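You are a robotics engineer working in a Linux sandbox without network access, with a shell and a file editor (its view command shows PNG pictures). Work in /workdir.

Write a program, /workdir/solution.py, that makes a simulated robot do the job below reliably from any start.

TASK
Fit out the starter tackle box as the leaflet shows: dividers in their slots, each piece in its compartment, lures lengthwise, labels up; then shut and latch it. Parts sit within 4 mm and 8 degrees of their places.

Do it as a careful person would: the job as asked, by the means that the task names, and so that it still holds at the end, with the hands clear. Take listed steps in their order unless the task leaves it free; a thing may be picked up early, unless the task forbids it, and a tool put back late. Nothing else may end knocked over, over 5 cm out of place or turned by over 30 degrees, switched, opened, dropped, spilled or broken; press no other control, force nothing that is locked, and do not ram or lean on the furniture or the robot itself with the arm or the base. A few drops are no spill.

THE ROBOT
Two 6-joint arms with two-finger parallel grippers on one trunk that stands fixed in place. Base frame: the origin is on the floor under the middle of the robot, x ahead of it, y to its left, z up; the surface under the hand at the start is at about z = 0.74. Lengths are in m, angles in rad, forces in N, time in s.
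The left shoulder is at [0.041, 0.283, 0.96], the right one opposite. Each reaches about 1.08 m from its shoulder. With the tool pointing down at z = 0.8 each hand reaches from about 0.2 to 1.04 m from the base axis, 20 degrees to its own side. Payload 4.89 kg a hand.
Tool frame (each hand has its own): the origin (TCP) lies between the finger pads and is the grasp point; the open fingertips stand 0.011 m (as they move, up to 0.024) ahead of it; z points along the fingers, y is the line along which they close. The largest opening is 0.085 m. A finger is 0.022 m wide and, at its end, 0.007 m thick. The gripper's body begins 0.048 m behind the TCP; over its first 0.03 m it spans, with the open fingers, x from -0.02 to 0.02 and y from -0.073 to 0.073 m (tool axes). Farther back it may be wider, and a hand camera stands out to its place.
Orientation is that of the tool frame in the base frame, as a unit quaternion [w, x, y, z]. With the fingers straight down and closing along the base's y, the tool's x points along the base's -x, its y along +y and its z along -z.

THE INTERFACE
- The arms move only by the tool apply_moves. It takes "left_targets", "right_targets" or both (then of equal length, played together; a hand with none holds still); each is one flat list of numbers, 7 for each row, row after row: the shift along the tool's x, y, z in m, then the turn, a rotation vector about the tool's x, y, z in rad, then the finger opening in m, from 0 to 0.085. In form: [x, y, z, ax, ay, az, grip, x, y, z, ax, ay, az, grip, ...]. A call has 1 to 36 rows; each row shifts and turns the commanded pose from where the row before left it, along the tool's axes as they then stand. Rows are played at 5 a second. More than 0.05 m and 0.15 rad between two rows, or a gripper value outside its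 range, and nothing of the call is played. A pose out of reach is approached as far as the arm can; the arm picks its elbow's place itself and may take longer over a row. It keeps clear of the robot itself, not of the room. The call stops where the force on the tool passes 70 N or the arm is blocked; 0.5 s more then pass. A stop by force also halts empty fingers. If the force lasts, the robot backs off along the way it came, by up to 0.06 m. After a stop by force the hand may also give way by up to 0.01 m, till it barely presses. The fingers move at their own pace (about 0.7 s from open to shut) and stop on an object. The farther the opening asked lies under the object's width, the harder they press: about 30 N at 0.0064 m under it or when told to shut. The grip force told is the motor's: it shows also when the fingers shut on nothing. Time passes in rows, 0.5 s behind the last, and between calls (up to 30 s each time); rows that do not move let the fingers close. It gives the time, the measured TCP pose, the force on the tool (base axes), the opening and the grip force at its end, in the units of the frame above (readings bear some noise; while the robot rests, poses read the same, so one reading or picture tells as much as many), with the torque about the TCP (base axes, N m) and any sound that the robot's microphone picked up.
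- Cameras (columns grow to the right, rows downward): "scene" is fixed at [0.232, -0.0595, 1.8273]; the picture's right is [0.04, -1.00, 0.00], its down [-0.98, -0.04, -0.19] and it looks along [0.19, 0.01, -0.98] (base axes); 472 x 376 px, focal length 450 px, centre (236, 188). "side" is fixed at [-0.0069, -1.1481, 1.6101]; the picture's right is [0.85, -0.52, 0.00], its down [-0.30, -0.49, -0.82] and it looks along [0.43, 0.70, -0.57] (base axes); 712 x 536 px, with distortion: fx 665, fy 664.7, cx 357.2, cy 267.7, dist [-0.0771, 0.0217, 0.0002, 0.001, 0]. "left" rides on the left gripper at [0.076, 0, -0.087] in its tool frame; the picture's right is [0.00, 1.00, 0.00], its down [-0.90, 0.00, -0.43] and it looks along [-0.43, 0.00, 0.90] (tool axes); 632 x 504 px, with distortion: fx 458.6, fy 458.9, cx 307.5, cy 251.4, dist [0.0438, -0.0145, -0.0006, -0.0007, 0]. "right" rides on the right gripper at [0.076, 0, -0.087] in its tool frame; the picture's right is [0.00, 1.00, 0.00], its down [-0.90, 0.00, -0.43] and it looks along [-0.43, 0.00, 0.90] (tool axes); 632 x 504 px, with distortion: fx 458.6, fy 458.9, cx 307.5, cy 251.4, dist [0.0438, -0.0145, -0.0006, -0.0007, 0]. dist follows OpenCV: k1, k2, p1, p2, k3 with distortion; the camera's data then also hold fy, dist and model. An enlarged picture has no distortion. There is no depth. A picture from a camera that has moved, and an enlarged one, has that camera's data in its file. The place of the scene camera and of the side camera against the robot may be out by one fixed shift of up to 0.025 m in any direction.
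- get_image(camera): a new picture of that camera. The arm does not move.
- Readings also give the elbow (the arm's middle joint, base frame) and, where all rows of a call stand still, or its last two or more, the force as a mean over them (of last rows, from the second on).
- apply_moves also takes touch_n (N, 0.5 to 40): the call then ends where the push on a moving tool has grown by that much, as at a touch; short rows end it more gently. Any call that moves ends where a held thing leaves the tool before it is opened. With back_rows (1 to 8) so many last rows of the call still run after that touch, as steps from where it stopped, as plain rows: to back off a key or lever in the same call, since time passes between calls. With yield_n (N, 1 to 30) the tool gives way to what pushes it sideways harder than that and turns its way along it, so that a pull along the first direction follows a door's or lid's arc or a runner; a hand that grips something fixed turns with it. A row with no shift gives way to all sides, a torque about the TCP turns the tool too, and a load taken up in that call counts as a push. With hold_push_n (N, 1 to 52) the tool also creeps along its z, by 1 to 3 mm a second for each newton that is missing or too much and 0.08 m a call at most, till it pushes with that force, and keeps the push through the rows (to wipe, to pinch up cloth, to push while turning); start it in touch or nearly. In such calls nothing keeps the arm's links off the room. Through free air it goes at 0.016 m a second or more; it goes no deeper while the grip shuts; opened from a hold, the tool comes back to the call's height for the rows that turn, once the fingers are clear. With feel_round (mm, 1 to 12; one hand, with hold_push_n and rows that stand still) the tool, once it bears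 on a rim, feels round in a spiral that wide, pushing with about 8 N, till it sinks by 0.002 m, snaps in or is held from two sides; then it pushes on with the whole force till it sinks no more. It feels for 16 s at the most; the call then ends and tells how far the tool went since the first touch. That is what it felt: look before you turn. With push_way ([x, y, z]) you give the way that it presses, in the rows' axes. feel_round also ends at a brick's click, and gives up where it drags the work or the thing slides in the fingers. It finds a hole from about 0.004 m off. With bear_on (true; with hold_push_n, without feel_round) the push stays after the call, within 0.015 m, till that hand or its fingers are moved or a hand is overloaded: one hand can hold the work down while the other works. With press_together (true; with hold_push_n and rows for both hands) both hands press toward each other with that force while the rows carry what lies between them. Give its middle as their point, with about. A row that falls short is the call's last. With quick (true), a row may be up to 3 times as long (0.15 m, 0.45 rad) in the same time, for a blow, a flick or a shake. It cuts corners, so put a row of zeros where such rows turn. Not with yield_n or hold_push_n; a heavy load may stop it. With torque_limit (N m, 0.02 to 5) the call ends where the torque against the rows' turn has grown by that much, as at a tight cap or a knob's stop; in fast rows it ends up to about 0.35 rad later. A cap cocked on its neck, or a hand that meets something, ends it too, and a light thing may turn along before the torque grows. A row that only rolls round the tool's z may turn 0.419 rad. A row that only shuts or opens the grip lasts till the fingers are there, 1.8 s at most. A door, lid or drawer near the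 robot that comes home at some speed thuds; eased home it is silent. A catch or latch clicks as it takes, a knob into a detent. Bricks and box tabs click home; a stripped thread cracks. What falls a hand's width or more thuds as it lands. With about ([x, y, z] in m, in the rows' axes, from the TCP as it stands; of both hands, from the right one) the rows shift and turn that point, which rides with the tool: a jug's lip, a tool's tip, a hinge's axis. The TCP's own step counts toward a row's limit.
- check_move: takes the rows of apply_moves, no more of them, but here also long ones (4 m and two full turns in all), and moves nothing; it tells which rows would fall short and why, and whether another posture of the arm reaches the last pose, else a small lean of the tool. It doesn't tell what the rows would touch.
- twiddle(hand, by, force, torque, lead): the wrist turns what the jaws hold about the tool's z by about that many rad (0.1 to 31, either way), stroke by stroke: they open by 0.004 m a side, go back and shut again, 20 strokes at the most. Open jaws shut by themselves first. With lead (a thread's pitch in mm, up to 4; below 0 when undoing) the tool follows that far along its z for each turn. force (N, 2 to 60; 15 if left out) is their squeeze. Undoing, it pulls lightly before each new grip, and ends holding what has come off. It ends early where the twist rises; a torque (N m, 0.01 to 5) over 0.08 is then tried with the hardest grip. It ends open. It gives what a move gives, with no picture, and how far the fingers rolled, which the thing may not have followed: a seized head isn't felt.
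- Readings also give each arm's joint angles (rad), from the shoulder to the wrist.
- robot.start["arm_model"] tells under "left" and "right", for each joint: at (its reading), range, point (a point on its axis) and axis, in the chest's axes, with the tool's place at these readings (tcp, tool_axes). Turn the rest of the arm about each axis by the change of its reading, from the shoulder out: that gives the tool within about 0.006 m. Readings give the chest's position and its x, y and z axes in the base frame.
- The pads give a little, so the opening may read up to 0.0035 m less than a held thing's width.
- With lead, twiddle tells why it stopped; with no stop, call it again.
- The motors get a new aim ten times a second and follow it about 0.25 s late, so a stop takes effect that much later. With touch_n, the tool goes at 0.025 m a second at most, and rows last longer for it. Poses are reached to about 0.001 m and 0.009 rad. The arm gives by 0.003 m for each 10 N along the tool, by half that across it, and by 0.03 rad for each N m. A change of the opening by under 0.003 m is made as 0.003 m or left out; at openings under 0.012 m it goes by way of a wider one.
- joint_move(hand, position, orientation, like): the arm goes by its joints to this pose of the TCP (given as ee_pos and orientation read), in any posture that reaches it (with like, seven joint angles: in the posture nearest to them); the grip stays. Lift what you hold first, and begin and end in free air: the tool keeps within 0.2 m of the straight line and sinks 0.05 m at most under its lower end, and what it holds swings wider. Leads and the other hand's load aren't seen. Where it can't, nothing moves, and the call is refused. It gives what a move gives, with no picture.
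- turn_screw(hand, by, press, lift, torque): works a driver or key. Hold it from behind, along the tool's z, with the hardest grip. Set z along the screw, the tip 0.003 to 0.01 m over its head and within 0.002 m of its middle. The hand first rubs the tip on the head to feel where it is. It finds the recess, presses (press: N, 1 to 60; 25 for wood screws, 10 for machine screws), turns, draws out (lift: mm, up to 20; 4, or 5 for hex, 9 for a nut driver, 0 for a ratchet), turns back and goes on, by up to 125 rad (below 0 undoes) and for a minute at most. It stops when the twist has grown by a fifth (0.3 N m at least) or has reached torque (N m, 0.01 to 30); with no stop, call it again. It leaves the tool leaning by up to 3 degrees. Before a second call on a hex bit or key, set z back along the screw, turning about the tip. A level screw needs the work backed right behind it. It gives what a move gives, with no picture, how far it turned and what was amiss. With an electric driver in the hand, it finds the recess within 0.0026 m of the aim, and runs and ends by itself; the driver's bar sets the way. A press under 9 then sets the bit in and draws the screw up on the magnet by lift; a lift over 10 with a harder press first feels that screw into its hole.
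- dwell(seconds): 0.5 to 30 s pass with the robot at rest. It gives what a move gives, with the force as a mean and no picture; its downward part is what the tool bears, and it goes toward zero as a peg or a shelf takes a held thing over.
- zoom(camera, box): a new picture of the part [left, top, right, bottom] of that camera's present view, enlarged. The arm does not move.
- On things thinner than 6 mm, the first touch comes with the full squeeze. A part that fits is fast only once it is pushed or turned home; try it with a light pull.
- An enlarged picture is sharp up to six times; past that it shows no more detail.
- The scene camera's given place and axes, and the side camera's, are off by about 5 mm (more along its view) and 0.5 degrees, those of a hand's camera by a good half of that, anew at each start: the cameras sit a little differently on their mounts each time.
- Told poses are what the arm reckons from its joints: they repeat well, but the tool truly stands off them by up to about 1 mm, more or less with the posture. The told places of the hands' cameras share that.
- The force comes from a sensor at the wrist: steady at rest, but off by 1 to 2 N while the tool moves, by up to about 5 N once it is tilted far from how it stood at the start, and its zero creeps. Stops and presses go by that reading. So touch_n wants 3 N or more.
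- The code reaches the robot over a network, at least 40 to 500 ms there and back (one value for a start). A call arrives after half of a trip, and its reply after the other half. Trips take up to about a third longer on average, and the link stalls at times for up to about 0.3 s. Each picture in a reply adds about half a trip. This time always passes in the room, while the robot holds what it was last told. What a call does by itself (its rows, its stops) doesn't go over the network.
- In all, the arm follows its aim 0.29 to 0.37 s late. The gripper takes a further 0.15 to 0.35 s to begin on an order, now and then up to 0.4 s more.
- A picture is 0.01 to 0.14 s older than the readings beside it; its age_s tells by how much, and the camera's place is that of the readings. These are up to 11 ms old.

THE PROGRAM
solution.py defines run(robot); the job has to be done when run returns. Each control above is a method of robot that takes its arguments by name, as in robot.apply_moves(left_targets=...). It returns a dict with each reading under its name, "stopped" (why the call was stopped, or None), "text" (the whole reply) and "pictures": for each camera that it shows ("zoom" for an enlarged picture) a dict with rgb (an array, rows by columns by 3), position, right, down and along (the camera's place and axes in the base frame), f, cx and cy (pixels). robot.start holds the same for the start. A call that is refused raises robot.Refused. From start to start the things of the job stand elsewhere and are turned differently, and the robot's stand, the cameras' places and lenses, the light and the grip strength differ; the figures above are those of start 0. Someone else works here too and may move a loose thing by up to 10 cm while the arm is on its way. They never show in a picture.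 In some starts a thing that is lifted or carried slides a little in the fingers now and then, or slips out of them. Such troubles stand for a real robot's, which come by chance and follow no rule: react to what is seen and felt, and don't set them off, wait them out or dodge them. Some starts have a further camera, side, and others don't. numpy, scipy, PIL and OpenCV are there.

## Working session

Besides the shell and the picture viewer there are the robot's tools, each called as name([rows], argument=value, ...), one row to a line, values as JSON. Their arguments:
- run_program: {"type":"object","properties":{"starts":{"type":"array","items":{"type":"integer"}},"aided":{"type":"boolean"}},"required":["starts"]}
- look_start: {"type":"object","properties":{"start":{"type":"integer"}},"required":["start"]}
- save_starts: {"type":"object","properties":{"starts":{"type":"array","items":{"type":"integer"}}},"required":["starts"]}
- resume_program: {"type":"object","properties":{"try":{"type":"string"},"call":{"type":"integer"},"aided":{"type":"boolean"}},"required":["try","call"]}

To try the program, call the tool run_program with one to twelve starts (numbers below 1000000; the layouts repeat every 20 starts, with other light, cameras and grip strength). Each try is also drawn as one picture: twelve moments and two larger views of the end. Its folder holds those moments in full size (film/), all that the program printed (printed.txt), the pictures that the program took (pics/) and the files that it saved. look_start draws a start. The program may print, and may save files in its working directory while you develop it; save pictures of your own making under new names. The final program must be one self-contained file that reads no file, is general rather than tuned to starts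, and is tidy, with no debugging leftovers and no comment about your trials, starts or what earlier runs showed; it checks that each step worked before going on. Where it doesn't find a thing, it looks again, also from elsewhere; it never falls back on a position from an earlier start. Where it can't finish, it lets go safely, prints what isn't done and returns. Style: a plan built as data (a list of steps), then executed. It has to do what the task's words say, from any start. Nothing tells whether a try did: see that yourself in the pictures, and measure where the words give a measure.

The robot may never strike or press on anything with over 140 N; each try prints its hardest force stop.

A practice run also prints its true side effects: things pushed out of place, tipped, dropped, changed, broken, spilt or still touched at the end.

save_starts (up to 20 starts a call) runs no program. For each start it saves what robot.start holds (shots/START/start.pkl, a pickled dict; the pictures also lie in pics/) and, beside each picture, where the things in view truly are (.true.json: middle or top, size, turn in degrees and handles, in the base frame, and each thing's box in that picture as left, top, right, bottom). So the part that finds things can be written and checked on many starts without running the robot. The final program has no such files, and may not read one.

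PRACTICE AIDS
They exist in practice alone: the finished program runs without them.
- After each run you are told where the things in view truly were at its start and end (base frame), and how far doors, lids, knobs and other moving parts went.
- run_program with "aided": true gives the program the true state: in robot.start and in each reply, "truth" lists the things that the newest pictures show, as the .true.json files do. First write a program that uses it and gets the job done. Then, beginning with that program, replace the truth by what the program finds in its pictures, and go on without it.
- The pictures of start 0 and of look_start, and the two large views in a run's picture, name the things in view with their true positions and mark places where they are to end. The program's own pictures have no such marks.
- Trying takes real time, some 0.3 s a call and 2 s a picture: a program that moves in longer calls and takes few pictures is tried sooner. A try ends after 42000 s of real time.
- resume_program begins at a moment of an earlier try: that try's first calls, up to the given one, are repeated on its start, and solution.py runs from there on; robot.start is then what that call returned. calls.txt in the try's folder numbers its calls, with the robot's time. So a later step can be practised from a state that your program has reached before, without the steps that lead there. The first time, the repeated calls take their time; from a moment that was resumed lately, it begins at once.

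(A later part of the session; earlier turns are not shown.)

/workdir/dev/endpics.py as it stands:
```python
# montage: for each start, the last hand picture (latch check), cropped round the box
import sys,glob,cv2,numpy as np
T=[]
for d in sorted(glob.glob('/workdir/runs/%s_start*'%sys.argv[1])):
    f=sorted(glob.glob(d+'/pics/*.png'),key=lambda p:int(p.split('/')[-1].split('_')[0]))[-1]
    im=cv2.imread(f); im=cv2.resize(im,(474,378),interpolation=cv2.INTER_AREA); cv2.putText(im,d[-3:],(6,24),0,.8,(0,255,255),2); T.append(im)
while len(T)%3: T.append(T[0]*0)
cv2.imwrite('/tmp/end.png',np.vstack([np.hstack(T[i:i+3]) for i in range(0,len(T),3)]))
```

run_program(starts=[364,365,366,367,368,369,370,371,372,373,374,377])

```text
start 364: the program ran to its end; ended at 1012 s after 523 calls; force stops 0; side effects: none; picture: runs/067_start364/film.png
truly, at the start (base frame, m): starter tackle box middle [0.493, -0.057, 0.76], turned -179.0 degrees; divider middle [0.48, 0.3, 0.762], turned -101.0 degrees; divider middle [0.473, 0.266, 0.762], turned -101.0 degrees; divider middle [0.467, 0.233, 0.762], turned -101.0 degrees; divider middle [0.46, 0.2, 0.762], turned -101.0 degrees; divider middle [0.454, 0.166, 0.762], turned -101.0 degrees; divider middle [0.447, 0.133, 0.762], turned -101.0 degrees; leader spool middle [0.381, 0.393, 0.749], turned -64.0 degrees; popper middle [0.549, -0.394, 0.749], turned -132.0 degrees; split shot tin middle [0.631, 0.412, 0.75], turned 7.0 degrees; bead jar middle [0.325, 0.234, 0.754], turned 35.0 degrees; bobber middle [0.332, -0.135, 0.756], turned 113.0 degrees; crankbait middle [0.354, -0.219, 0.748], turned -113.0 degrees; crankbait middle [0.303, 0.014, 0.748], turned -155.0 degrees; cannonball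 sinker middle [0.336, -0.339, 0.753], turned -179.0 degrees; hook tin middle [0.326, 0.146, 0.75], turned 17.0 degrees
truly, at the end (base frame, m): starter tackle box middle [0.497, -0.064, 0.76], turned -179.0 degrees; divider middle [0.553, -0.124, 0.761], turned -179.0 degrees; divider middle [0.443, -0.126, 0.761], turned -179.0 degrees; divider middle [0.553, -0.064, 0.761], turned -179.0 degrees; divider middle [0.48, -0.064, 0.761], turned -179.0 degrees; divider middle [0.514, -0.003, 0.761], turned -179.0 degrees; divider middle [0.442, -0.003, 0.761], turned -179.0 degrees; leader spool middle [0.582, -0.124, 0.753], turned -151.0 degrees; popper middle [0.497, -0.125, 0.753], turned -180.0 degrees; split shot tin middle [0.414, -0.126, 0.754], turned -74.0 degrees; bead jar middle [0.579, -0.061, 0.758], turned 34.0 degrees; bobber middle [0.515, -0.063, 0.76], turned 22.0 degrees; crankbait middle [0.431, -0.064, 0.752], turned -179.0 degrees; crankbait middle [0.561, -0.003, 0.752], turned 179.0 degrees; cannonball sinker middle [0.478, -0.003, 0.757], turned 154.0 degrees; hook tin middle [0.414, -0.004, 0.754], turned 12.0 degrees
The box is fitted out, shut and latched.

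start 365: the program ran to its end; ended at 1161 s after 516 calls; force stops 0; side effects: none; picture: runs/067_start365/film.png
truly, at the start (base frame, m): starter tackle box middle [0.642, -0.098, 0.76], turned -12.0 degrees; divider middle [0.737, 0.278, 0.762], turned -103.0 degrees; divider middle [0.73, 0.245, 0.762], turned -103.0 degrees; divider middle [0.723, 0.212, 0.762], turned -103.0 degrees; divider middle [0.715, 0.179, 0.762], turned -103.0 degrees; divider middle [0.708, 0.146, 0.762], turned -103.0 degrees; divider middle [0.7, 0.113, 0.762], turned -103.0 degrees; leader spool middle [0.536, 0.136, 0.749], turned -53.0 degrees; popper middle [0.583, -0.492, 0.749], turned -174.0 degrees; split shot tin middle [0.44, -0.094, 0.75], turned -163.0 degrees; bead jar middle [0.583, 0.257, 0.754], turned -77.0 degrees; bobber middle [0.446, -0.206, 0.756], turned 24.0 degrees; crankbait middle [0.538, -0.307, 0.748], turned 56.0 degrees; crankbait middle [0.451, -0.308, 0.748], turned 76.0 degrees; cannonball sinker middle [0.809, -0.303, 0.753], turned 47.0 degrees; hook tin middle [0.429, 0.123, 0.75], turned -112.0 degrees
truly, at the end (base frame, m): starter tackle box middle [0.646, -0.106, 0.76], turned -10.0 degrees; divider middle [0.603, -0.036, 0.761], turned -10.0 degrees; divider middle [0.712, -0.056, 0.761], turned 170.0 degrees; divider middle [0.592, -0.096, 0.761], turned 170.0 degrees; divider middle [0.663, -0.109, 0.761], turned -10.0 degrees; divider middle [0.618, -0.163, 0.761], turned -10.0 degrees; divider middle [0.69, -0.176, 0.761], turned -10.0 degrees; leader spool middle [0.576, -0.032, 0.753], turned 94.0 degrees; popper middle [0.658, -0.045, 0.753], turned -12.0 degrees; split shot tin middle [0.738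, -0.061, 0.754], turned -92.0 degrees; bead jar middle [0.566, -0.092, 0.758], turned -90.0 degrees; bobber middle [0.63, -0.104, 0.76], turned 106.0 degrees; crankbait middle [0.71, -0.117, 0.752], turned -10.0 degrees; crankbait middle [0.573, -0.154, 0.752], turned -10.0 degrees; cannonball sinker middle [0.654, -0.169, 0.757], turned 96.0 degrees; hook tin middle [0.716, -0.18, 0.754], turned -121.0 degrees
The box is fitted out, shut and latched.

start 366: the program ran to its end; ended at 2245 s after 907 calls; force stops 0; side effects: none; picture: runs/067_start366/film.png
truly, at the start (base frame, m): starter tackle box middle [0.516, -0.012, 0.76], turned 17.0 degrees; divider middle [0.594, 0.352, 0.762], turned -94.0 degrees; divider middle [0.592, 0.318, 0.762], turned -94.0 degrees; divider middle [0.59, 0.284, 0.762], turned -94.0 degrees; divider middle [0.588, 0.25, 0.762], turned -94.0 degrees; divider middle [0.586, 0.216, 0.762], turned -94.0 degrees; divider middle [0.584, 0.182, 0.762], turned -94.0 degrees; leader spool middle [0.425, 0.318, 0.749], turned 143.0 degrees; popper middle [0.432, -0.244, 0.749], turned 97.0 degrees; split shot tin middle [0.326, 0.099, 0.75], turned 137.0 degrees; bead jar middle [0.448, 0.169, 0.754], turned -31.0 degrees; bobber middle [0.696, -0.138, 0.756], turned -173.0 degrees; crankbait middle [0.675, -0.291, 0.748], turned 41.0 degrees; crankbait middle [0.341, -0.003, 0.748], turned -106.0 degrees; cannonball sinker middle [0.324, -0.216, 0.753], turned -46.0 degrees; hook tin middle [0.74, 0.112, 0.75], turned 159.0 degrees
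truly, at the end (base frame, m): starter tackle box middle [0.517, -0.012, 0.76], turned 17.0 degrees; divider middle [0.447, 0.029, 0.761], turned -163.0 degrees; divider middle [0.552, 0.062, 0.761], turned -163.0 degrees; divider middle [0.465, -0.029, 0.761], turned -163.0 degrees; divider middle [0.535, -0.007, 0.761], turned -163.0 degrees; divider middle [0.519, -0.076, 0.761], turned -163.0 degrees; divider middle [0.588, -0.055, 0.761], turned -163.0 degrees; leader spool middle [0.419, 0.02, 0.753], turned -105.0 degrees; popper middle [0.498, 0.046, 0.753], turned 18.0 degrees; split shot tin middle [0.579, 0.07, 0.754], turned -113.0 degrees; bead jar middle [0.438, -0.036, 0.758], turned -47.0 degrees; bobber middle [0.5, -0.019, 0.76], turned 113.0 degrees; crankbait middle [0.579, 0.006, 0.752], turned 18.0 degrees; crankbait middle [0.48, -0.1, 0.752], turned 23.0 degrees; cannonball sinker middle [0.447, -0.093, 0.757], turned -101.0 degrees; hook tin middle [0.614, -0.044, 0.754], turned 147.0 degrees
stow sinker: the right hand did not get there: stopped in row 9 (right hand): the held thing left the tool; the commanded pose is now the measured one
stow sinker: the sinker has slipped out
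stow sinker: the fingers missed the sinker
stow sinker: the fingers missed the sinker
stow sinker: the sinker had to be drawn clear
stow sinker: the fingers missed the sinker
stow sinker: the fingers missed the sinker
stow sinker: the sinker had to be drawn clear
stow sinker: the fingers missed the sinker
stow sinker: the fingers missed the sinker
stow sinker: the sinker had to be drawn clear
stow sinker: the fingers missed the sinker
stow sinker: the fingers missed the sinker
stow sinker: the sinker had to be drawn clear
stow sinker: the fingers missed the sinker
stow sinker: the fingers missed the sinker
stow sinker: the sinker had to be drawn clear
stow sinker: the fingers missed the sinker
stow sinker: the fingers missed the sinker
stow sinker: the sinker had to be drawn clear
stow sinker: the fingers missed the sinker
stow sinker: the fingers missed the sinker
stow sinker: the sinker had to be drawn clear
stow sinker: the fingers missed the sinker
stow sinker: the fingers missed the sinker
stow sinker: the sinker had to be drawn clear
stow sinker: the fingers missed the sinker
Not done: stow sinker, restore dividers, stow bobber, stow purple crankbait, stow green crankbait, stow popper, stow hook tin, stow bead jar, stow split shot tin, stow leader spool, shut lid, latch

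start 367: the program ran to its end; ended at 1009 s after 529 calls; force stops 0; side effects: none; picture: runs/067_start367/film.png
truly, at the start (base frame, m): starter tackle box middle [0.582, -0.009, 0.76], turned -49.0 degrees; divider middle [0.796, 0.288, 0.762], turned -86.0 degrees; divider middle [0.799, 0.254, 0.762], turned -86.0 degrees; divider middle [0.801, 0.22, 0.762], turned -86.0 degrees; divider middle [0.804, 0.186, 0.762], turned -86.0 degrees; divider middle [0.807, 0.152, 0.762], turned -86.0 degrees; divider middle [0.809, 0.119, 0.762], turned -86.0 degrees; leader spool middle [0.461, 0.283, 0.749], turned -138.0 degrees; popper middle [0.521, -0.383, 0.749], turned 36.0 degrees; split shot tin middle [0.691, 0.317, 0.75], turned -82.0 degrees; bead jar middle [0.607, 0.275, 0.754], turned 137.0 degrees; bobber middle [0.577, -0.301, 0.756], turned -27.0 degrees; crankbait middle [0.79, -0.179, 0.748], turned 3.0 degrees; crankbait middle [0.615, -0.204, 0.748], turned -17.0 degrees; cannonball sinker middle [0.49, -0.19, 0.753], turned 29.0 degrees; hook tin middle [0.52, 0.436, 0.75], turned -152.0 degrees
truly, at the end (base frame, m): starter tackle box middle [0.575, -0.016, 0.76], turned -48.0 degrees; divider middle [0.583, 0.066, 0.761], turned -48.0 degrees; divider middle [0.657, -0.016, 0.761], turned -48.0 degrees; divider middle [0.537, 0.025, 0.761], turned -48.0 degrees; divider middle [0.587, -0.029, 0.761], turned -48.0 degrees; divider middle [0.517, -0.044, 0.761], turned -48.0 degrees; divider middle [0.566, -0.098, 0.761], turned -48.0 degrees; leader spool middle [0.563, 0.086, 0.753], turned -95.0 degrees; popper middle [0.62, 0.026, 0.753], turned -49.0 degrees; split shot tin middle [0.674, -0.038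, 0.754], turned -69.0 degrees; bead jar middle [0.519, 0.045, 0.758], turned 150.0 degrees; bobber middle [0.562, -0.003, 0.76], turned 14.0 degrees; crankbait middle [0.618, -0.063, 0.752], turned -48.0 degrees; crankbait middle [0.486, -0.01, 0.752], turned -49.0 degrees; cannonball sinker middle [0.541, -0.072, 0.757], turned 73.0 degrees; hook tin middle [0.584, -0.118, 0.754], turned -126.0 degrees
truly, parts that move: starter box lid turns from 0 (shut) to 135 (open) degrees: 135 at the start, 57.8 to 135 on the way, 135 at the end; starter box latch turns from 0 (shut) to 80 (open) degrees: 80 at the start, 80 to 80 on the way, 80 at the end
stow bead jar: the bead jar is no longer where it was
The box is fitted out, shut and latched.

start 368: the program ran to its end; ended at 1275 s after 600 calls; force stops 0; side effects: none; picture: runs/067_start368/film.png
truly, at the start (base frame, m): starter tackle box middle [0.436, 0.059, 0.76], turned -106.0 degrees; divider middle [0.571, 0.398, 0.762], turned -90.0 degrees; divider middle [0.571, 0.364, 0.762], turned -90.0 degrees; divider middle [0.571, 0.33, 0.762], turned -90.0 degrees; divider middle [0.571, 0.296, 0.762], turned -90.0 degrees; divider middle [0.571, 0.262, 0.762], turned -90.0 degrees; divider middle [0.571, 0.228, 0.762], turned -90.0 degrees; leader spool middle [0.417, 0.328, 0.749], turned 39.0 degrees; popper middle [0.517, -0.164, 0.749], turned 17.0 degrees; split shot tin middle [0.738, 0.303, 0.75], turned 121.0 degrees; bead jar middle [0.679, 0.431, 0.754], turned -138.0 degrees; bobber middle [0.338, -0.153, 0.756], turned 75.0 degrees; crankbait middle [0.726, -0.022, 0.748], turned -175.0 degrees; crankbait middle [0.432, -0.325, 0.748], turned 137.0 degrees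; cannonball sinker middle [0.602, -0.34, 0.753], turned -78.0 degrees; hook tin middle [0.565, 0.508, 0.75], turned -136.0 degrees
truly, at the end (base frame, m): starter tackle box middle [0.435, 0.055, 0.76], turned -106.0 degrees; divider middle [0.509, 0.092, 0.761], turned -105.0 degrees; divider middle [0.48, -0.014, 0.761], turned -105.0 degrees; divider middle [0.45, 0.108, 0.761], turned -106.0 degrees; divider middle [0.431, 0.038, 0.761], turned -105.0 degrees; divider middle [0.381, 0.089, 0.761], turned -106.0 degrees; divider middle [0.362, 0.019, 0.761], turned -106.0 degrees; leader spool middle [0.516, 0.119, 0.753], turned 22.0 degrees; popper middle [0.494, 0.039, 0.753], turned -105.0 degrees; split shot tin middle [0.472, -0.04, 0.754], turned -143.0 degrees; bead jar middle [0.457, 0.134, 0.758], turned -124.0 degrees; bobber middle [0.439, 0.073, 0.76], turned 59.0 degrees; crankbait middle [0.417, -0.008, 0.752], turned -105.0 degrees; crankbait middle [0.393, 0.133, 0.752], turned -106.0 degrees; cannonball sinker middle [0.373, 0.054, 0.757], turned -90.0 degrees; hook tin middle [0.354, -0.01, 0.754], turned -121.0 degrees
stow divider 4: the divider 4 has not come along
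stow split shot tin: the split shot tin has not come along
stow split shot tin: the left hand did not get there: stopped in row 4 (left hand): the held thing left the tool; the commanded pose is now the measured one
stow split shot tin: the split shot tin has slipped out
stow split shot tin: the split shot tin has to be taken up anew
The box is fitted out, shut and latched.

start 369: the program ran to its end; ended at 928 s after 510 calls; force stops 0; side effects: none; picture: runs/067_start369/film.png
truly, at the start (base frame, m): starter tackle box middle [0.553, -0.103, 0.76], turned 63.0 degrees; divider middle [0.67, 0.251, 0.762], turned -68.0 degrees; divider middle [0.683, 0.22, 0.762], turned -68.0 degrees; divider middle [0.696, 0.188, 0.762], turned -68.0 degrees; divider middle [0.708, 0.157, 0.762], turned -68.0 degrees; divider middle [0.721, 0.125, 0.762], turned -68.0 degrees; divider middle [0.734, 0.094, 0.762], turned -68.0 degrees; leader spool middle [0.464, 0.223, 0.749], turned 125.0 degrees; popper middle [0.405, -0.389, 0.749], turned -81.0 degrees; split shot tin middle [0.544, 0.174, 0.75], turned 144.0 degrees; bead jar middle [0.494, 0.089, 0.754], turned -70.0 degrees; bobber middle [0.431, -0.282, 0.756], turned 37.0 degrees; crankbait middle [0.481, -0.4, 0.748], turned 86.0 degrees; crankbait middle [0.431, -0.483, 0.748], turned 168.0 degrees; cannonball sinker middle [0.714, -0.46, 0.753], turned -6.0 degrees; hook tin middle [0.549, 0.287, 0.75], turned -43.0 degrees
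truly, at the end (base frame, m): starter tackle box middle [0.55, -0.103, 0.76], turned 63.0 degrees; divider middle [0.47, -0.124, 0.761], turned -117.0 degrees; divider middle [0.521, -0.026, 0.761], turned -118.0 degrees; divider middle [0.525, -0.152, 0.761], turned -117.0 degrees; divider middle [0.558, -0.087, 0.761], turned -117.0 degrees; divider middle [0.596, -0.147, 0.761], turned -117.0 degrees; divider middle [0.629, -0.082, 0.761], turned -117.0 degrees; leader spool middle [0.458, -0.149, 0.753], turned 89.0 degrees; popper middle [0.496, -0.075, 0.753], turned 63.0 degrees; split shot tin middle [0.534, -0.002, 0.754], turned 121.0 degrees; bead jar middle [0.512, -0.176, 0.758], turned -63.0 degrees; bobber middle [0.541, -0.12, 0.76], turned 9.0 degrees; crankbait middle [0.58, -0.046, 0.752], turned 62.0 degrees; crankbait middle [0.574, -0.189, 0.752], turned 62.0 degrees; cannonball sinker middle [0.611, -0.115, 0.757], turned -32.0 degrees; hook tin middle [0.641, -0.058, 0.754], turned -38.0 degrees
stow divider 6: the divider 6 has not come along
stow split shot tin: the split shot tin is no longer where it was
The box is fitted out, shut and latched.

start 370: the program ran to its end; ended at 1016 s after 492 calls; force stops 0; side effects: none; picture: runs/067_start370/film.png
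truly, at the start (base frame, m): starter tackle box middle [0.54, 0.023, 0.76], turned -167.0 degrees; divider middle [0.63, 0.355, 0.762], turned -90.0 degrees; divider middle [0.63, 0.321, 0.762], turned -90.0 degrees; divider middle [0.63, 0.287, 0.762], turned -90.0 degrees; divider middle [0.63, 0.253, 0.762], turned -90.0 degrees; divider middle [0.63, 0.219, 0.762], turned -90.0 degrees; divider middle [0.63, 0.185, 0.762], turned -90.0 degrees; leader spool middle [0.795, 0.145, 0.749], turned -46.0 degrees; popper middle [0.55, -0.15, 0.749], turned 166.0 degrees; split shot tin middle [0.473, 0.236, 0.75], turned 141.0 degrees; bead jar middle [0.731, 0.425, 0.754], turned 80.0 degrees; bobber middle [0.507, -0.385, 0.756], turned 35.0 degrees; crankbait middle [0.57, -0.319, 0.748], turned -26.0 degrees; crankbait middle [0.731, -0.332, 0.748], turned -15.0 degrees; cannonball sinker middle [0.689, -0.127, 0.753], turned -4.0 degrees; hook tin middle [0.721, 0.343, 0.75], turned 103.0 degrees
truly, at the end (base frame, m): starter tackle box middle [0.539, 0.023, 0.76], turned -165.0 degrees; divider middle [0.607, -0.022, 0.761], turned -165.0 degrees; divider middle [0.501, -0.05, 0.761], turned -165.0 degrees; divider middle [0.592, 0.037, 0.761], turned -165.0 degrees; divider middle [0.521, 0.019, 0.761], turned -165.0 degrees; divider middle [0.541, 0.087, 0.761], turned -165.0 degrees; divider middle [0.47, 0.069, 0.761], turned -165.0 degrees; leader spool middle [0.634, -0.014, 0.753], turned -122.0 degrees; popper middle [0.554, -0.035, 0.753], turned -166.0 degrees; split shot tin middle [0.474, -0.056, 0.754], turned 69.0 degrees; bead jar middle [0.618, 0.044, 0.758], turned 92.0 degrees; bobber middle [0.556, 0.027, 0.76], turned -40.0 degrees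; crankbait middle [0.477, 0.008, 0.752], turned -165.0 degrees; crankbait middle [0.584, 0.099, 0.752], turned -166.0 degrees; cannonball sinker middle [0.506, 0.078, 0.757], turned -78.0 degrees; hook tin middle [0.443, 0.062, 0.754], turned 113.0 degrees
The box is fitted out, shut and latched.

start 371: the program ran to its end; ended at 1011 s after 525 calls; force stops 0; side effects: none; picture: runs/067_start371/film.png
truly, at the start (base frame, m): starter tackle box middle [0.67, -0.047, 0.76], turned -108.0 degrees; divider middle [0.732, 0.353, 0.762], turned -99.0 degrees; divider middle [0.726, 0.319, 0.762], turned -99.0 degrees; divider middle [0.721, 0.286, 0.762], turned -99.0 degrees; divider middle [0.715, 0.252, 0.762], turned -99.0 degrees; divider middle [0.71, 0.219, 0.762], turned -99.0 degrees; divider middle [0.704, 0.185, 0.762], turned -99.0 degrees; leader spool middle [0.95, 0.263, 0.749], turned 123.0 degrees; popper middle [0.543, -0.254, 0.749], turned -86.0 degrees; split shot tin middle [0.61, 0.319, 0.75], turned -12.0 degrees; bead jar middle [0.483, 0.129, 0.754], turned 79.0 degrees; bobber middle [0.66, -0.385, 0.756], turned 149.0 degrees; crankbait middle [0.555, -0.403, 0.748], turned -92.0 degrees; crankbait middle [0.858, -0.283, 0.748], turned 105.0 degrees; cannonball sinker middle [0.682, -0.258, 0.753], turned 165.0 degrees; hook tin middle [0.564, 0.408, 0.75], turned -51.0 degrees
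truly, at the end (base frame, m): starter tackle box middle [0.673, -0.046, 0.76], turned -109.0 degrees; divider middle [0.748, -0.014, 0.761], turned -109.0 degrees; divider middle [0.713, -0.118, 0.761], turned -109.0 degrees; divider middle [0.69, 0.006, 0.761], turned -109.0 degrees; divider middle [0.667, -0.063, 0.761], turned -108.0 degrees; divider middle [0.621, -0.01, 0.761], turned -109.0 degrees; divider middle [0.597, -0.079, 0.761], turned -109.0 degrees; leader spool middle [0.756, 0.012, 0.753], turned -15.0 degrees; popper middle [0.731, -0.066, 0.753], turned -109.0 degrees; split shot tin middle [0.704, -0.143, 0.754], turned -29.0 degrees; bead jar middle [0.698, 0.032, 0.758], turned 90.0 degrees; bobber middle [0.678, -0.029, 0.76], turned 161.0 degrees; crankbait middle [0.652, -0.108, 0.752], turned -109.0 degrees; crankbait middle [0.635, 0.034, 0.752], turned -108.0 degrees; cannonball sinker middle [0.609, -0.044, 0.757], turned 146.0 degrees; hook tin middle [0.589, -0.104, 0.754], turned -49.0 degrees
stow split shot tin: the split shot tin is no longer where it was
The box is fitted out, shut and latched.

start 372: the program ran to its end; ended at 966 s after 532 calls; force stops 0; side effects: none; picture: runs/067_start372/film.png
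truly, at the start (base frame, m): starter tackle box middle [0.549, -0.091, 0.76], turned 79.0 degrees; divider middle [0.515, 0.27, 0.762], turned -95.0 degrees; divider middle [0.512, 0.237, 0.762], turned -95.0 degrees; divider middle [0.509, 0.203, 0.762], turned -95.0 degrees; divider middle [0.505, 0.169, 0.762], turned -95.0 degrees; divider middle [0.502, 0.135, 0.762], turned -95.0 degrees; divider middle [0.499, 0.101, 0.762], turned -95.0 degrees; leader spool middle [0.344, 0.258, 0.749], turned 172.0 degrees; popper middle [0.31, -0.475, 0.749], turned -141.0 degrees; split shot tin middle [0.521, 0.388, 0.75], turned 22.0 degrees; bead jar middle [0.716, 0.258, 0.754], turned 123.0 degrees; bobber middle [0.414, -0.288, 0.756], turned 162.0 degrees; crankbait middle [0.34, -0.32, 0.748], turned 138.0 degrees; crankbait middle [0.458, -0.417, 0.748], turned 105.0 degrees; cannonball sinker middle [0.348, -0.171, 0.753], turned 95.0 degrees; hook tin middle [0.644, 0.12, 0.75], turned -35.0 degrees
truly, at the end (base frame, m): starter tackle box middle [0.548, -0.091, 0.76], turned 79.0 degrees; divider middle [0.478, -0.134, 0.761], turned -101.0 degrees; divider middle [0.499, -0.026, 0.761], turned -101.0 degrees; divider middle [0.538, -0.146, 0.761], turned -101.0 degrees; divider middle [0.552, -0.074, 0.761], turned -101.0 degrees; divider middle [0.605, -0.12, 0.761], turned -101.0 degrees; divider middle [0.619, -0.049, 0.761], turned -101.0 degrees; leader spool middle [0.473, -0.16, 0.753], turned 156.0 degrees; popper middle [0.488, -0.081, 0.753], turned 78.0 degrees; split shot tin middle [0.504, 0.003, 0.754], turned 11.0 degrees; bead jar middle [0.531, -0.173, 0.758], turned 113.0 degrees; bobber middle [0.546, -0.109, 0.76], turned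 151.0 degrees; crankbait middle [0.561, -0.027, 0.752], turned 79.0 degrees; crankbait middle [0.596, -0.165, 0.752], turned 79.0 degrees; cannonball sinker middle [0.612, -0.085, 0.757], turned 85.0 degrees; hook tin middle [0.623, -0.022, 0.754], turned -43.0 degrees
stow popper: the right hand cannot take the popper to its place
The box is fitted out, shut and latched.

start 373: the program ran to its end; ended at 910 s after 486 calls; force stops 0; side effects: none; picture: runs/067_start373/film.png
truly, at the start (base frame, m): starter tackle box middle [0.711, -0.04, 0.76], turned -49.0 degrees; divider middle [0.677, 0.311, 0.762], turned -109.0 degrees; divider middle [0.665, 0.278, 0.762], turned -109.0 degrees; divider middle [0.654, 0.246, 0.762], turned -109.0 degrees; divider middle [0.643, 0.214, 0.762], turned -109.0 degrees; divider middle [0.632, 0.182, 0.762], turned -109.0 degrees; divider middle [0.621, 0.15, 0.762], turned -109.0 degrees; leader spool middle [0.408, 0.057, 0.749], turned 34.0 degrees; popper middle [0.566, -0.457, 0.749], turned 168.0 degrees; split shot tin middle [0.526, 0.405, 0.75], turned -119.0 degrees; bead jar middle [0.696, 0.427, 0.754], turned -69.0 degrees; bobber middle [0.53, -0.235, 0.756], turned 18.0 degrees; crankbait middle [0.715, -0.447, 0.748], turned 166.0 degrees; crankbait middle [0.542, -0.373, 0.748], turned -131.0 degrees; cannonball sinker middle [0.758, -0.219, 0.753], turned -101.0 degrees; hook tin middle [0.505, 0.312, 0.75], turned -2.0 degrees
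truly, at the end (base frame, m): starter tackle box middle [0.714, -0.036, 0.76], turned -48.0 degrees; divider middle [0.723, 0.046, 0.761], turned -48.0 degrees; divider middle [0.796, -0.036, 0.761], turned -48.0 degrees; divider middle [0.678, 0.005, 0.761], turned -48.0 degrees; divider middle [0.726, -0.05, 0.761], turned -48.0 degrees; divider middle [0.656, -0.063, 0.761], turned -48.0 degrees; divider middle [0.705, -0.117, 0.761], turned -49.0 degrees; leader spool middle [0.705, 0.066, 0.753], turned 46.0 degrees; popper middle [0.761, 0.005, 0.753], turned -50.0 degrees; split shot tin middle [0.814, -0.056, 0.754], turned -114.0 degrees; bead jar middle [0.659, 0.025, 0.758], turned -59.0 degrees; bobber middle [0.701, -0.022, 0.76], turned 59.0 degrees; crankbait middle [0.757, -0.085, 0.752], turned -50.0 degrees; crankbait middle [0.626, -0.027, 0.752], turned -49.0 degrees; cannonball sinker middle [0.68, -0.091, 0.757], turned -60.0 degrees; hook tin middle [0.724, -0.14, 0.754], turned -2.0 degrees
stow leader spool: the left hand did not get there: stopped in row 5 (left hand): the held thing left the tool; the commanded pose is now the measured one
stow leader spool: the leader spool has slipped out
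The box is fitted out, shut and latched.

start 374: the program ran to its end; ended at 1087 s after 527 calls; force stops 0; side effects: none; picture: runs/067_start374/film.png
truly, at the start (base frame, m): starter tackle box middle [0.554, -0.03, 0.76], turned -13.0 degrees; divider middle [0.611, 0.336, 0.762], turned -75.0 degrees; divider middle [0.62, 0.304, 0.762], turned -75.0 degrees; divider middle [0.629, 0.271, 0.762], turned -75.0 degrees; divider middle [0.638, 0.238, 0.762], turned -75.0 degrees; divider middle [0.646, 0.205, 0.762], turned -75.0 degrees; divider middle [0.655, 0.172, 0.762], turned -75.0 degrees; leader spool middle [0.44, 0.144, 0.749], turned 33.0 degrees; popper middle [0.485, -0.296, 0.749], turned 61.0 degrees; split shot tin middle [0.537, 0.477, 0.75], turned 57.0 degrees; bead jar middle [0.428, 0.351, 0.754], turned 40.0 degrees; bobber middle [0.555, -0.31, 0.756], turned -76.0 degrees; crankbait middle [0.749, -0.253, 0.748], turned -81.0 degrees; crankbait middle [0.457, -0.444, 0.748], turned -141.0 degrees; cannonball sinker middle [0.398, -0.208, 0.753], turned -40.0 degrees; hook tin middle [0.513, 0.292, 0.75], turned 41.0 degrees
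truly, at the end (base frame, m): starter tackle box middle [0.553, -0.038, 0.76], turned -13.0 degrees; divider middle [0.513, 0.034, 0.761], turned -13.0 degrees; divider middle [0.62, 0.01, 0.761], turned -12.0 degrees; divider middle [0.5, -0.026, 0.761], turned -13.0 degrees; divider middle [0.571, -0.042, 0.761], turned -13.0 degrees; divider middle [0.522, -0.093, 0.761], turned -13.0 degrees; divider middle [0.593, -0.11, 0.761], turned -13.0 degrees; leader spool middle [0.486, 0.039, 0.753], turned -43.0 degrees; popper middle [0.567, 0.023, 0.753], turned -14.0 degrees; split shot tin middle [0.647, 0.003, 0.754], turned 137.0 degrees; bead jar middle [0.473, -0.02, 0.758], turned 25.0 degrees; bobber middle [0.536, -0.034, 0.76], turned 34.0 degrees; crankbait middle [0.616, -0.051, 0.752], turned -13.0 degrees; crankbait middle [0.478, -0.082, 0.752], turned -14.0 degrees; cannonball sinker middle [0.558, -0.101, 0.757], turned 40.0 degrees; hook tin middle [0.619, -0.116, 0.754], turned 29.0 degrees
The box is fitted out, shut and latched.

start 377: the program ran to its end; ended at 1049 s after 500 calls; force stops 0; side effects: none; picture: runs/067_start377/film.png
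truly, at the start (base frame, m): starter tackle box middle [0.539, 0.009, 0.76], turned 147.0 degrees; divider middle [0.578, 0.352, 0.762], turned -89.0 degrees; divider middle [0.578, 0.318, 0.762], turned -89.0 degrees; divider middle [0.579, 0.284, 0.762], turned -89.0 degrees; divider middle [0.579, 0.25, 0.762], turned -89.0 degrees; divider middle [0.579, 0.216, 0.762], turned -89.0 degrees; divider middle [0.58, 0.182, 0.762], turned -89.0 degrees; leader spool middle [0.438, 0.235, 0.749], turned 162.0 degrees; popper middle [0.709, -0.339, 0.749], turned 110.0 degrees; split shot tin middle [0.672, 0.316, 0.75], turned 0.0 degrees; bead jar middle [0.664, 0.449, 0.754], turned -25.0 degrees; bobber middle [0.439, -0.228, 0.756], turned 162.0 degrees; crankbait middle [0.508, -0.245, 0.748], turned -118.0 degrees; crankbait middle [0.369, -0.388, 0.748], turned 152.0 degrees; cannonball sinker middle [0.539, -0.352, 0.753], turned -143.0 degrees; hook tin middle [0.341, 0.108, 0.75], turned -31.0 degrees
truly, at the end (base frame, m): starter tackle box middle [0.537, 0.007, 0.76], turned 147.0 degrees; divider middle [0.549, -0.074, 0.761], turned -33.0 degrees; divider middle [0.457, -0.014, 0.761], turned -34.0 degrees; divider middle [0.582, -0.023, 0.761], turned -33.0 degrees; divider middle [0.522, 0.017, 0.761], turned -34.0 degrees; divider middle [0.585, 0.048, 0.761], turned -34.0 degrees; divider middle [0.525, 0.088, 0.761], turned -33.0 degrees; leader spool middle [0.573, -0.089, 0.753], turned 41.0 degrees; popper middle [0.503, -0.045, 0.753], turned 147.0 degrees; split shot tin middle [0.433, 0.002, 0.754], turned 57.0 degrees; bead jar middle [0.604, -0.037, 0.758], turned -29.0 degrees; bobber middle [0.552, -0.003, 0.76], turned -142.0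 degrees; crankbait middle [0.484, 0.041, 0.752], turned 147.0 degrees; crankbait middle [0.623, 0.023, 0.752], turned 146.0 degrees; cannonball sinker middle [0.554, 0.067, 0.757], turned -87.0 degrees; hook tin middle [0.502, 0.104, 0.754], turned -41.0 degrees
The box is fitted out, shut and latched.
```

```bash
cd /workdir; python3 dev/judge.py <<'E'
364 497 -64 760 -179; 553 -124 761 -179; 443 -126 761 -179; 553 -64 761 -179; 480 -64 761 -179; 514 -3 761 -179; 442 -3 761 -179; 582 -124 753 0; 497 -125 753 -180; 414 -126 754 0; 579 -61 758 0; 515 -63 760 0; 431 -64 752 -179; 561 -3 752 179; 478 -3 757 0; 414 -4 754 0
365 646 -106 760 -10; 603 -36 761 -10; 712 -56 761 170; 592 -96 761 170; 663 -109 761 -10; 618 -163 761 -10; 690 -176 761 -10; 576 -32 753 0; 658 -45 753 -12; 738 -61 754 0; 566 -92 758 0; 630 -104 760 0; 710 -117 752 -10; 573 -154 752 -10; 654 -169 757 0; 716 -180 754 0
366 517 -12 760 17; 447 29 761 -163; 552 62 761 -163; 465 -29 761 -163; 535 -7 761 -163; 519 -76 761 -163; 588 -55 761 -163; 419 20 753 0; 498 46 753 18; 579 70 754 0; 438 -36 758 0; 500 -19 760 0; 579 6 752 18; 480 -100 752 23; 447 -93 757 0; 614 -44 754 0
367 575 -16 760 -48; 583 66 761 -48; 657 -16 761 -48; 537 25 761 -48; 587 -29 761 -48; 517 -44 761 -48; 566 -98 761 -48; 563 86 753 0; 620 26 753 -49; 674 -38 754 0; 519 45 758 0; 562 -3 760 0; 618 -63 752 -48; 486 -10 752 -49; 541 -72 757 0; 584 -118 754 0
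368 435 55 760 -106; 509 92 761 -105; 480 -14 761 -105; 450 108 761 -106; 431 38 761 -105; 381 89 761 -106; 362 19 761 -106; 516 119 753 0; 494 39 753 -105; 472 -40 754 0; 457 134 758 0; 439 73 760 0; 417 -8 752 -105; 393 133 752 -106; 373 54 757 0; 354 -10 754 0
369 550 -103 760 63; 470 -124 761 -117; 521 -26 761 -118; 525 -152 761 -117; 558 -87 761 -117; 596 -147 761 -117; 629 -82 761 -117; 458 -149 753 0; 496 -75 753 63; 534 -2 754 0; 512 -176 758 0; 541 -120 760 0; 580 -46 752 62; 574 -189 752 62; 611 -115 757 0; 641 -58 754 0
370 539 23 760 -165; 607 -22 761 -165; 501 -50 761 -165; 592 37 761 -165; 521 19 761 -165; 541 87 761 -165; 470 69 761 -165; 634 -14 753 0; 554 -35 753 -166; 474 -56 754 0; 618 44 758 0; 556 27 760 0; 477 8 752 -165; 584 99 752 -166; 506 78 757 0; 443 62 754 0
371 673 -46 760 -109; 748 -14 761 -109; 713 -118 761 -109; 690 6 761 -109; 667 -63 761 -108; 621 -10 761 -109; 597 -79 761 -109; 756 12 753 0; 731 -66 753 -109; 704 -143 754 0; 698 32 758 0; 678 -29 760 0; 652 -108 752 -109; 635 34 752 -108; 609 -44 757 0; 589 -104 754 0
372 548 -91 760 79; 478 -134 761 -101; 499 -26 761 -101; 538 -146 761 -101; 552 -74 761 -101; 605 -120 761 -101; 619 -49 761 -101; 473 -160 753 0; 488 -81 753 78; 504 3 754 0; 531 -173 758 0; 546 -109 760 0; 561 -27 752 79; 596 -165 752 79; 612 -85 757 0; 623 -22 754 0
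373 714 -36 760 -48; 723 46 761 -48; 796 -36 761 -48; 678 5 761 -48; 726 -50 761 -48; 656 -63 761 -48; 705 -117 761 -49; 705 66 753 0; 761 5 753 -50; 814 -56 754 0; 659 25 758 0; 701 -22 760 0; 757 -85 752 -50; 626 -27 752 -49; 680 -91 757 0; 724 -140 754 0
374 553 -38 760 -13; 513 34 761 -13; 620 10 761 -12; 500 -26 761 -13; 571 -42 761 -13; 522 -93 761 -13; 593 -110 761 -13; 486 39 753 0; 567 23 753 -14; 647 3 754 0; 473 -20 758 0; 536 -34 760 0; 616 -51 752 -13; 478 -82 752 -14; 558 -101 757 0; 619 -116 754 0
377 537 7 760 147; 549 -74 761 -33; 457 -14 761 -34; 582 -23 761 -33; 522 17 761 -34; 585 48 761 -34; 525 88 761 -33; 573 -89 753 0; 503 -45 753 147; 433 2 754 0; 604 -37 758 0; 552 -3 760 0; 484 41 752 147; 623 23 752 146; 554 67 757 0; 502 104 754 0
E
python3 dev/endpics.py 067
```

```text
364 dividers max 1.4 mm 0 deg z {761} | pieces bead j 2.2 green  1.8 leader 1.7 | lures 2 deg dz 0
365 dividers max 1.3 mm 0 deg z {761} | pieces bobber 2.3 popper 1.5 bead j 1.5 | lures 2 deg dz 0
366 dividers max 1.3 mm 0 deg z {761} | pieces sinker 109.3 purple 12.3 leader 1.8 | lures 6 deg dz 0
367 dividers max 1.3 mm 0 deg z {761} | pieces split  2.4 sinker 1.8 leader 1.7 | lures 1 deg dz 0
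368 dividers max 1.1 mm 1 deg z {761} | pieces hook t 1.7 sinker 1.7 green  1.3 | lures 1 deg dz 0
369 dividers max 0.7 mm 1 deg z {761} | pieces sinker 1.7 purple 1.3 hook t 1.2 | lures 1 deg dz 0
370 dividers max 1.0 mm 0 deg z {761} | pieces purple 2.1 leader 1.3 green  1.2 | lures 1 deg dz 0
371 dividers max 0.9 mm 1 deg z {761} | pieces leader 1.4 bead j 1.4 green  1.1 | lures 1 deg dz 0
372 dividers max 1.2 mm 0 deg z {761} | pieces bead j 1.7 split  1.5 popper 1.4 | lures 1 deg dz 0
373 dividers max 0.6 mm 1 deg z {761} | pieces hook t 1.8 purple 1.6 popper 1.5 | lures 2 deg dz 0
374 dividers max 0.6 mm 1 deg z {761} | pieces purple 1.8 popper 1.6 green  1.2 | lures 1 deg dz 0
377 dividers max 0.8 mm 1 deg z {761} | pieces bead j 2.5 sinker 1.7 green  1.6 | lures 1 deg dz 0
```

View /tmp/end.png

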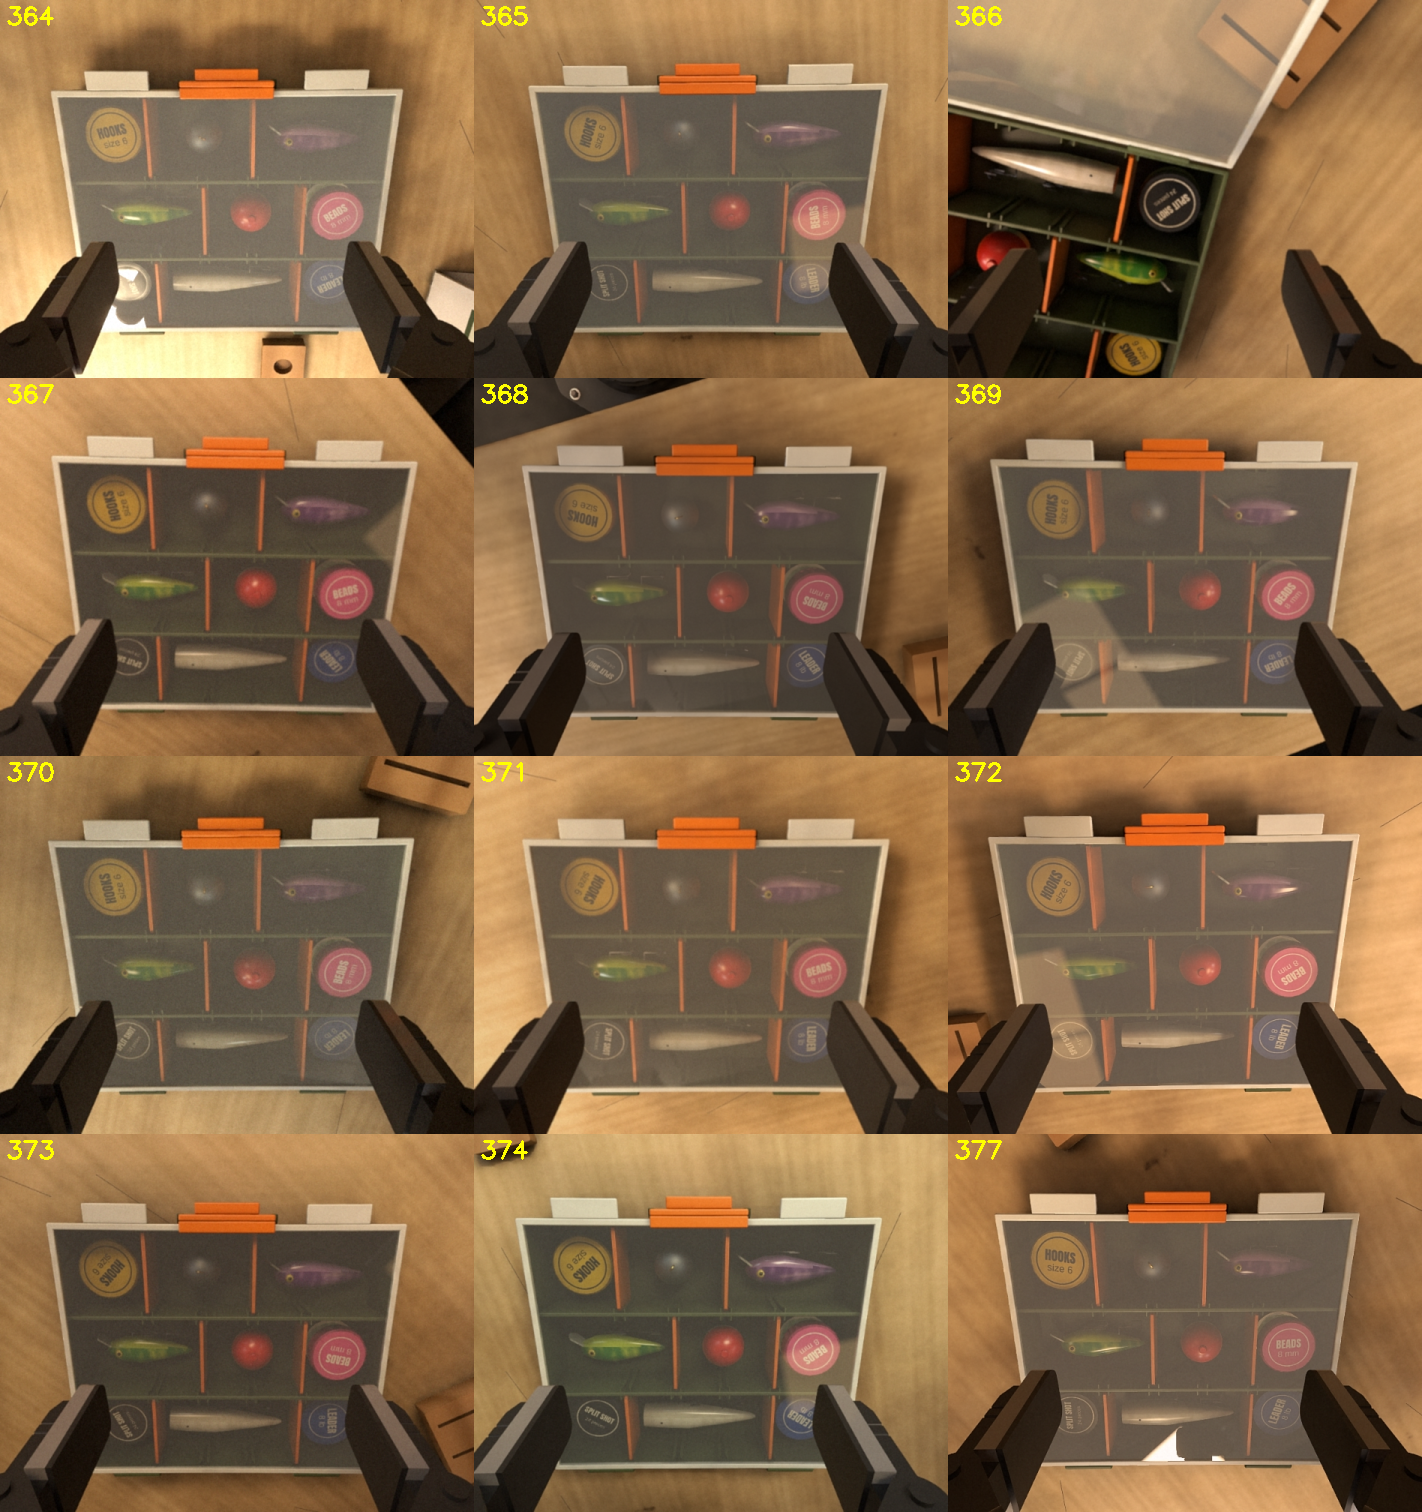

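```bash
cd /workdir; ls runs/067_start366; cat runs/067_start366/printed.txt; ls runs/067_start366/pics | grep png | wc -l; wc -l runs/067_start366/calls.txt; ls runs/067_start366/pics | grep png | tail -80 | tr '\n' ' '
```

```text
calls.txt
film
film.png
pics
printed.txt
solution.py
stow sinker: the right hand did not get there: stopped in row 9 (right hand): the held thing left the tool; the commanded pose is now the measured one
stow sinker: the sinker has slipped out
stow sinker: the fingers missed the sinker
stow sinker: the fingers missed the sinker
stow sinker: the sinker had to be drawn clear
stow sinker: the fingers missed the sinker
stow sinker: the fingers missed the sinker
stow sinker: the sinker had to be drawn clear
stow sinker: the fingers missed the sinker
stow sinker: the fingers missed the sinker
stow sinker: the sinker had to be drawn clear
stow sinker: the fingers missed the sinker
stow sinker: the fingers missed the sinker
stow sinker: the sinker had to be drawn clear
stow sinker: the fingers missed the sinker
stow sinker: the fingers missed the sinker
stow sinker: the sinker had to be drawn clear
stow sinker: the fingers missed the sinker
stow sinker: the fingers missed the sinker
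stow sinker: the sinker had to be drawn clear
stow sinker: the fingers missed the sinker
stow sinker: the fingers missed the sinker
stow sinker: the sinker had to be drawn clear
stow sinker: the fingers missed the sinker
stow sinker: the fingers missed the sinker
stow sinker: the sinker had to be drawn clear
stow sinker: the fingers missed the sinker
Not done: stow sinker, restore dividers, stow bobber, stow purple crankbait, stow green crankbait, stow popper, stow hook tin, stow bead jar, stow split shot tin, stow leader spool, shut lid, latch
235
907 runs/067_start366/calls.txt
681_left.png 683_left.png 685_left.png 687_left.png 689_left.png 700_left.png 702_left.png 704_left.png 706_left.png 708_left.png 718_left.png 720_left.png 722_left.png 725_left.png 727_left.png 736_left.png 738_left.png 740_left.png 742_left.png 744_left.png 754_left.png 757_left.png 759_left.png 761_left.png 763_left.png 773_left.png 775_left.png 777_left.png 779_left.png 781_left.png 791_left.png 793_left.png 795_left.png 797_left.png 799_left.png 810_right.png 812_right.png 814_right.png 816_right.png 818_right.png 830_left.png 832_left.png 834_left.png 836_left.png 838_left.png 847_left.png 849_left.png 851_left.png 853_left.png 855_left.png 866_left.png 868_left.png 870_left.png 872_left.png 874_left.png 884_left.png 886_left.png 888_left.png 890_left.png 892_left.png 902_left.png 904_left.png 906_left.png 908_left.png 910_left.png 920_left.png 922_left.png 924_left.png 926_left.png 928_left.png 939_left.png 941_left.png 943_left.png 945_left.png 947_left.png 956_left.png 958_left.png 960_left.png 962_left.png 964_left.png 
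```

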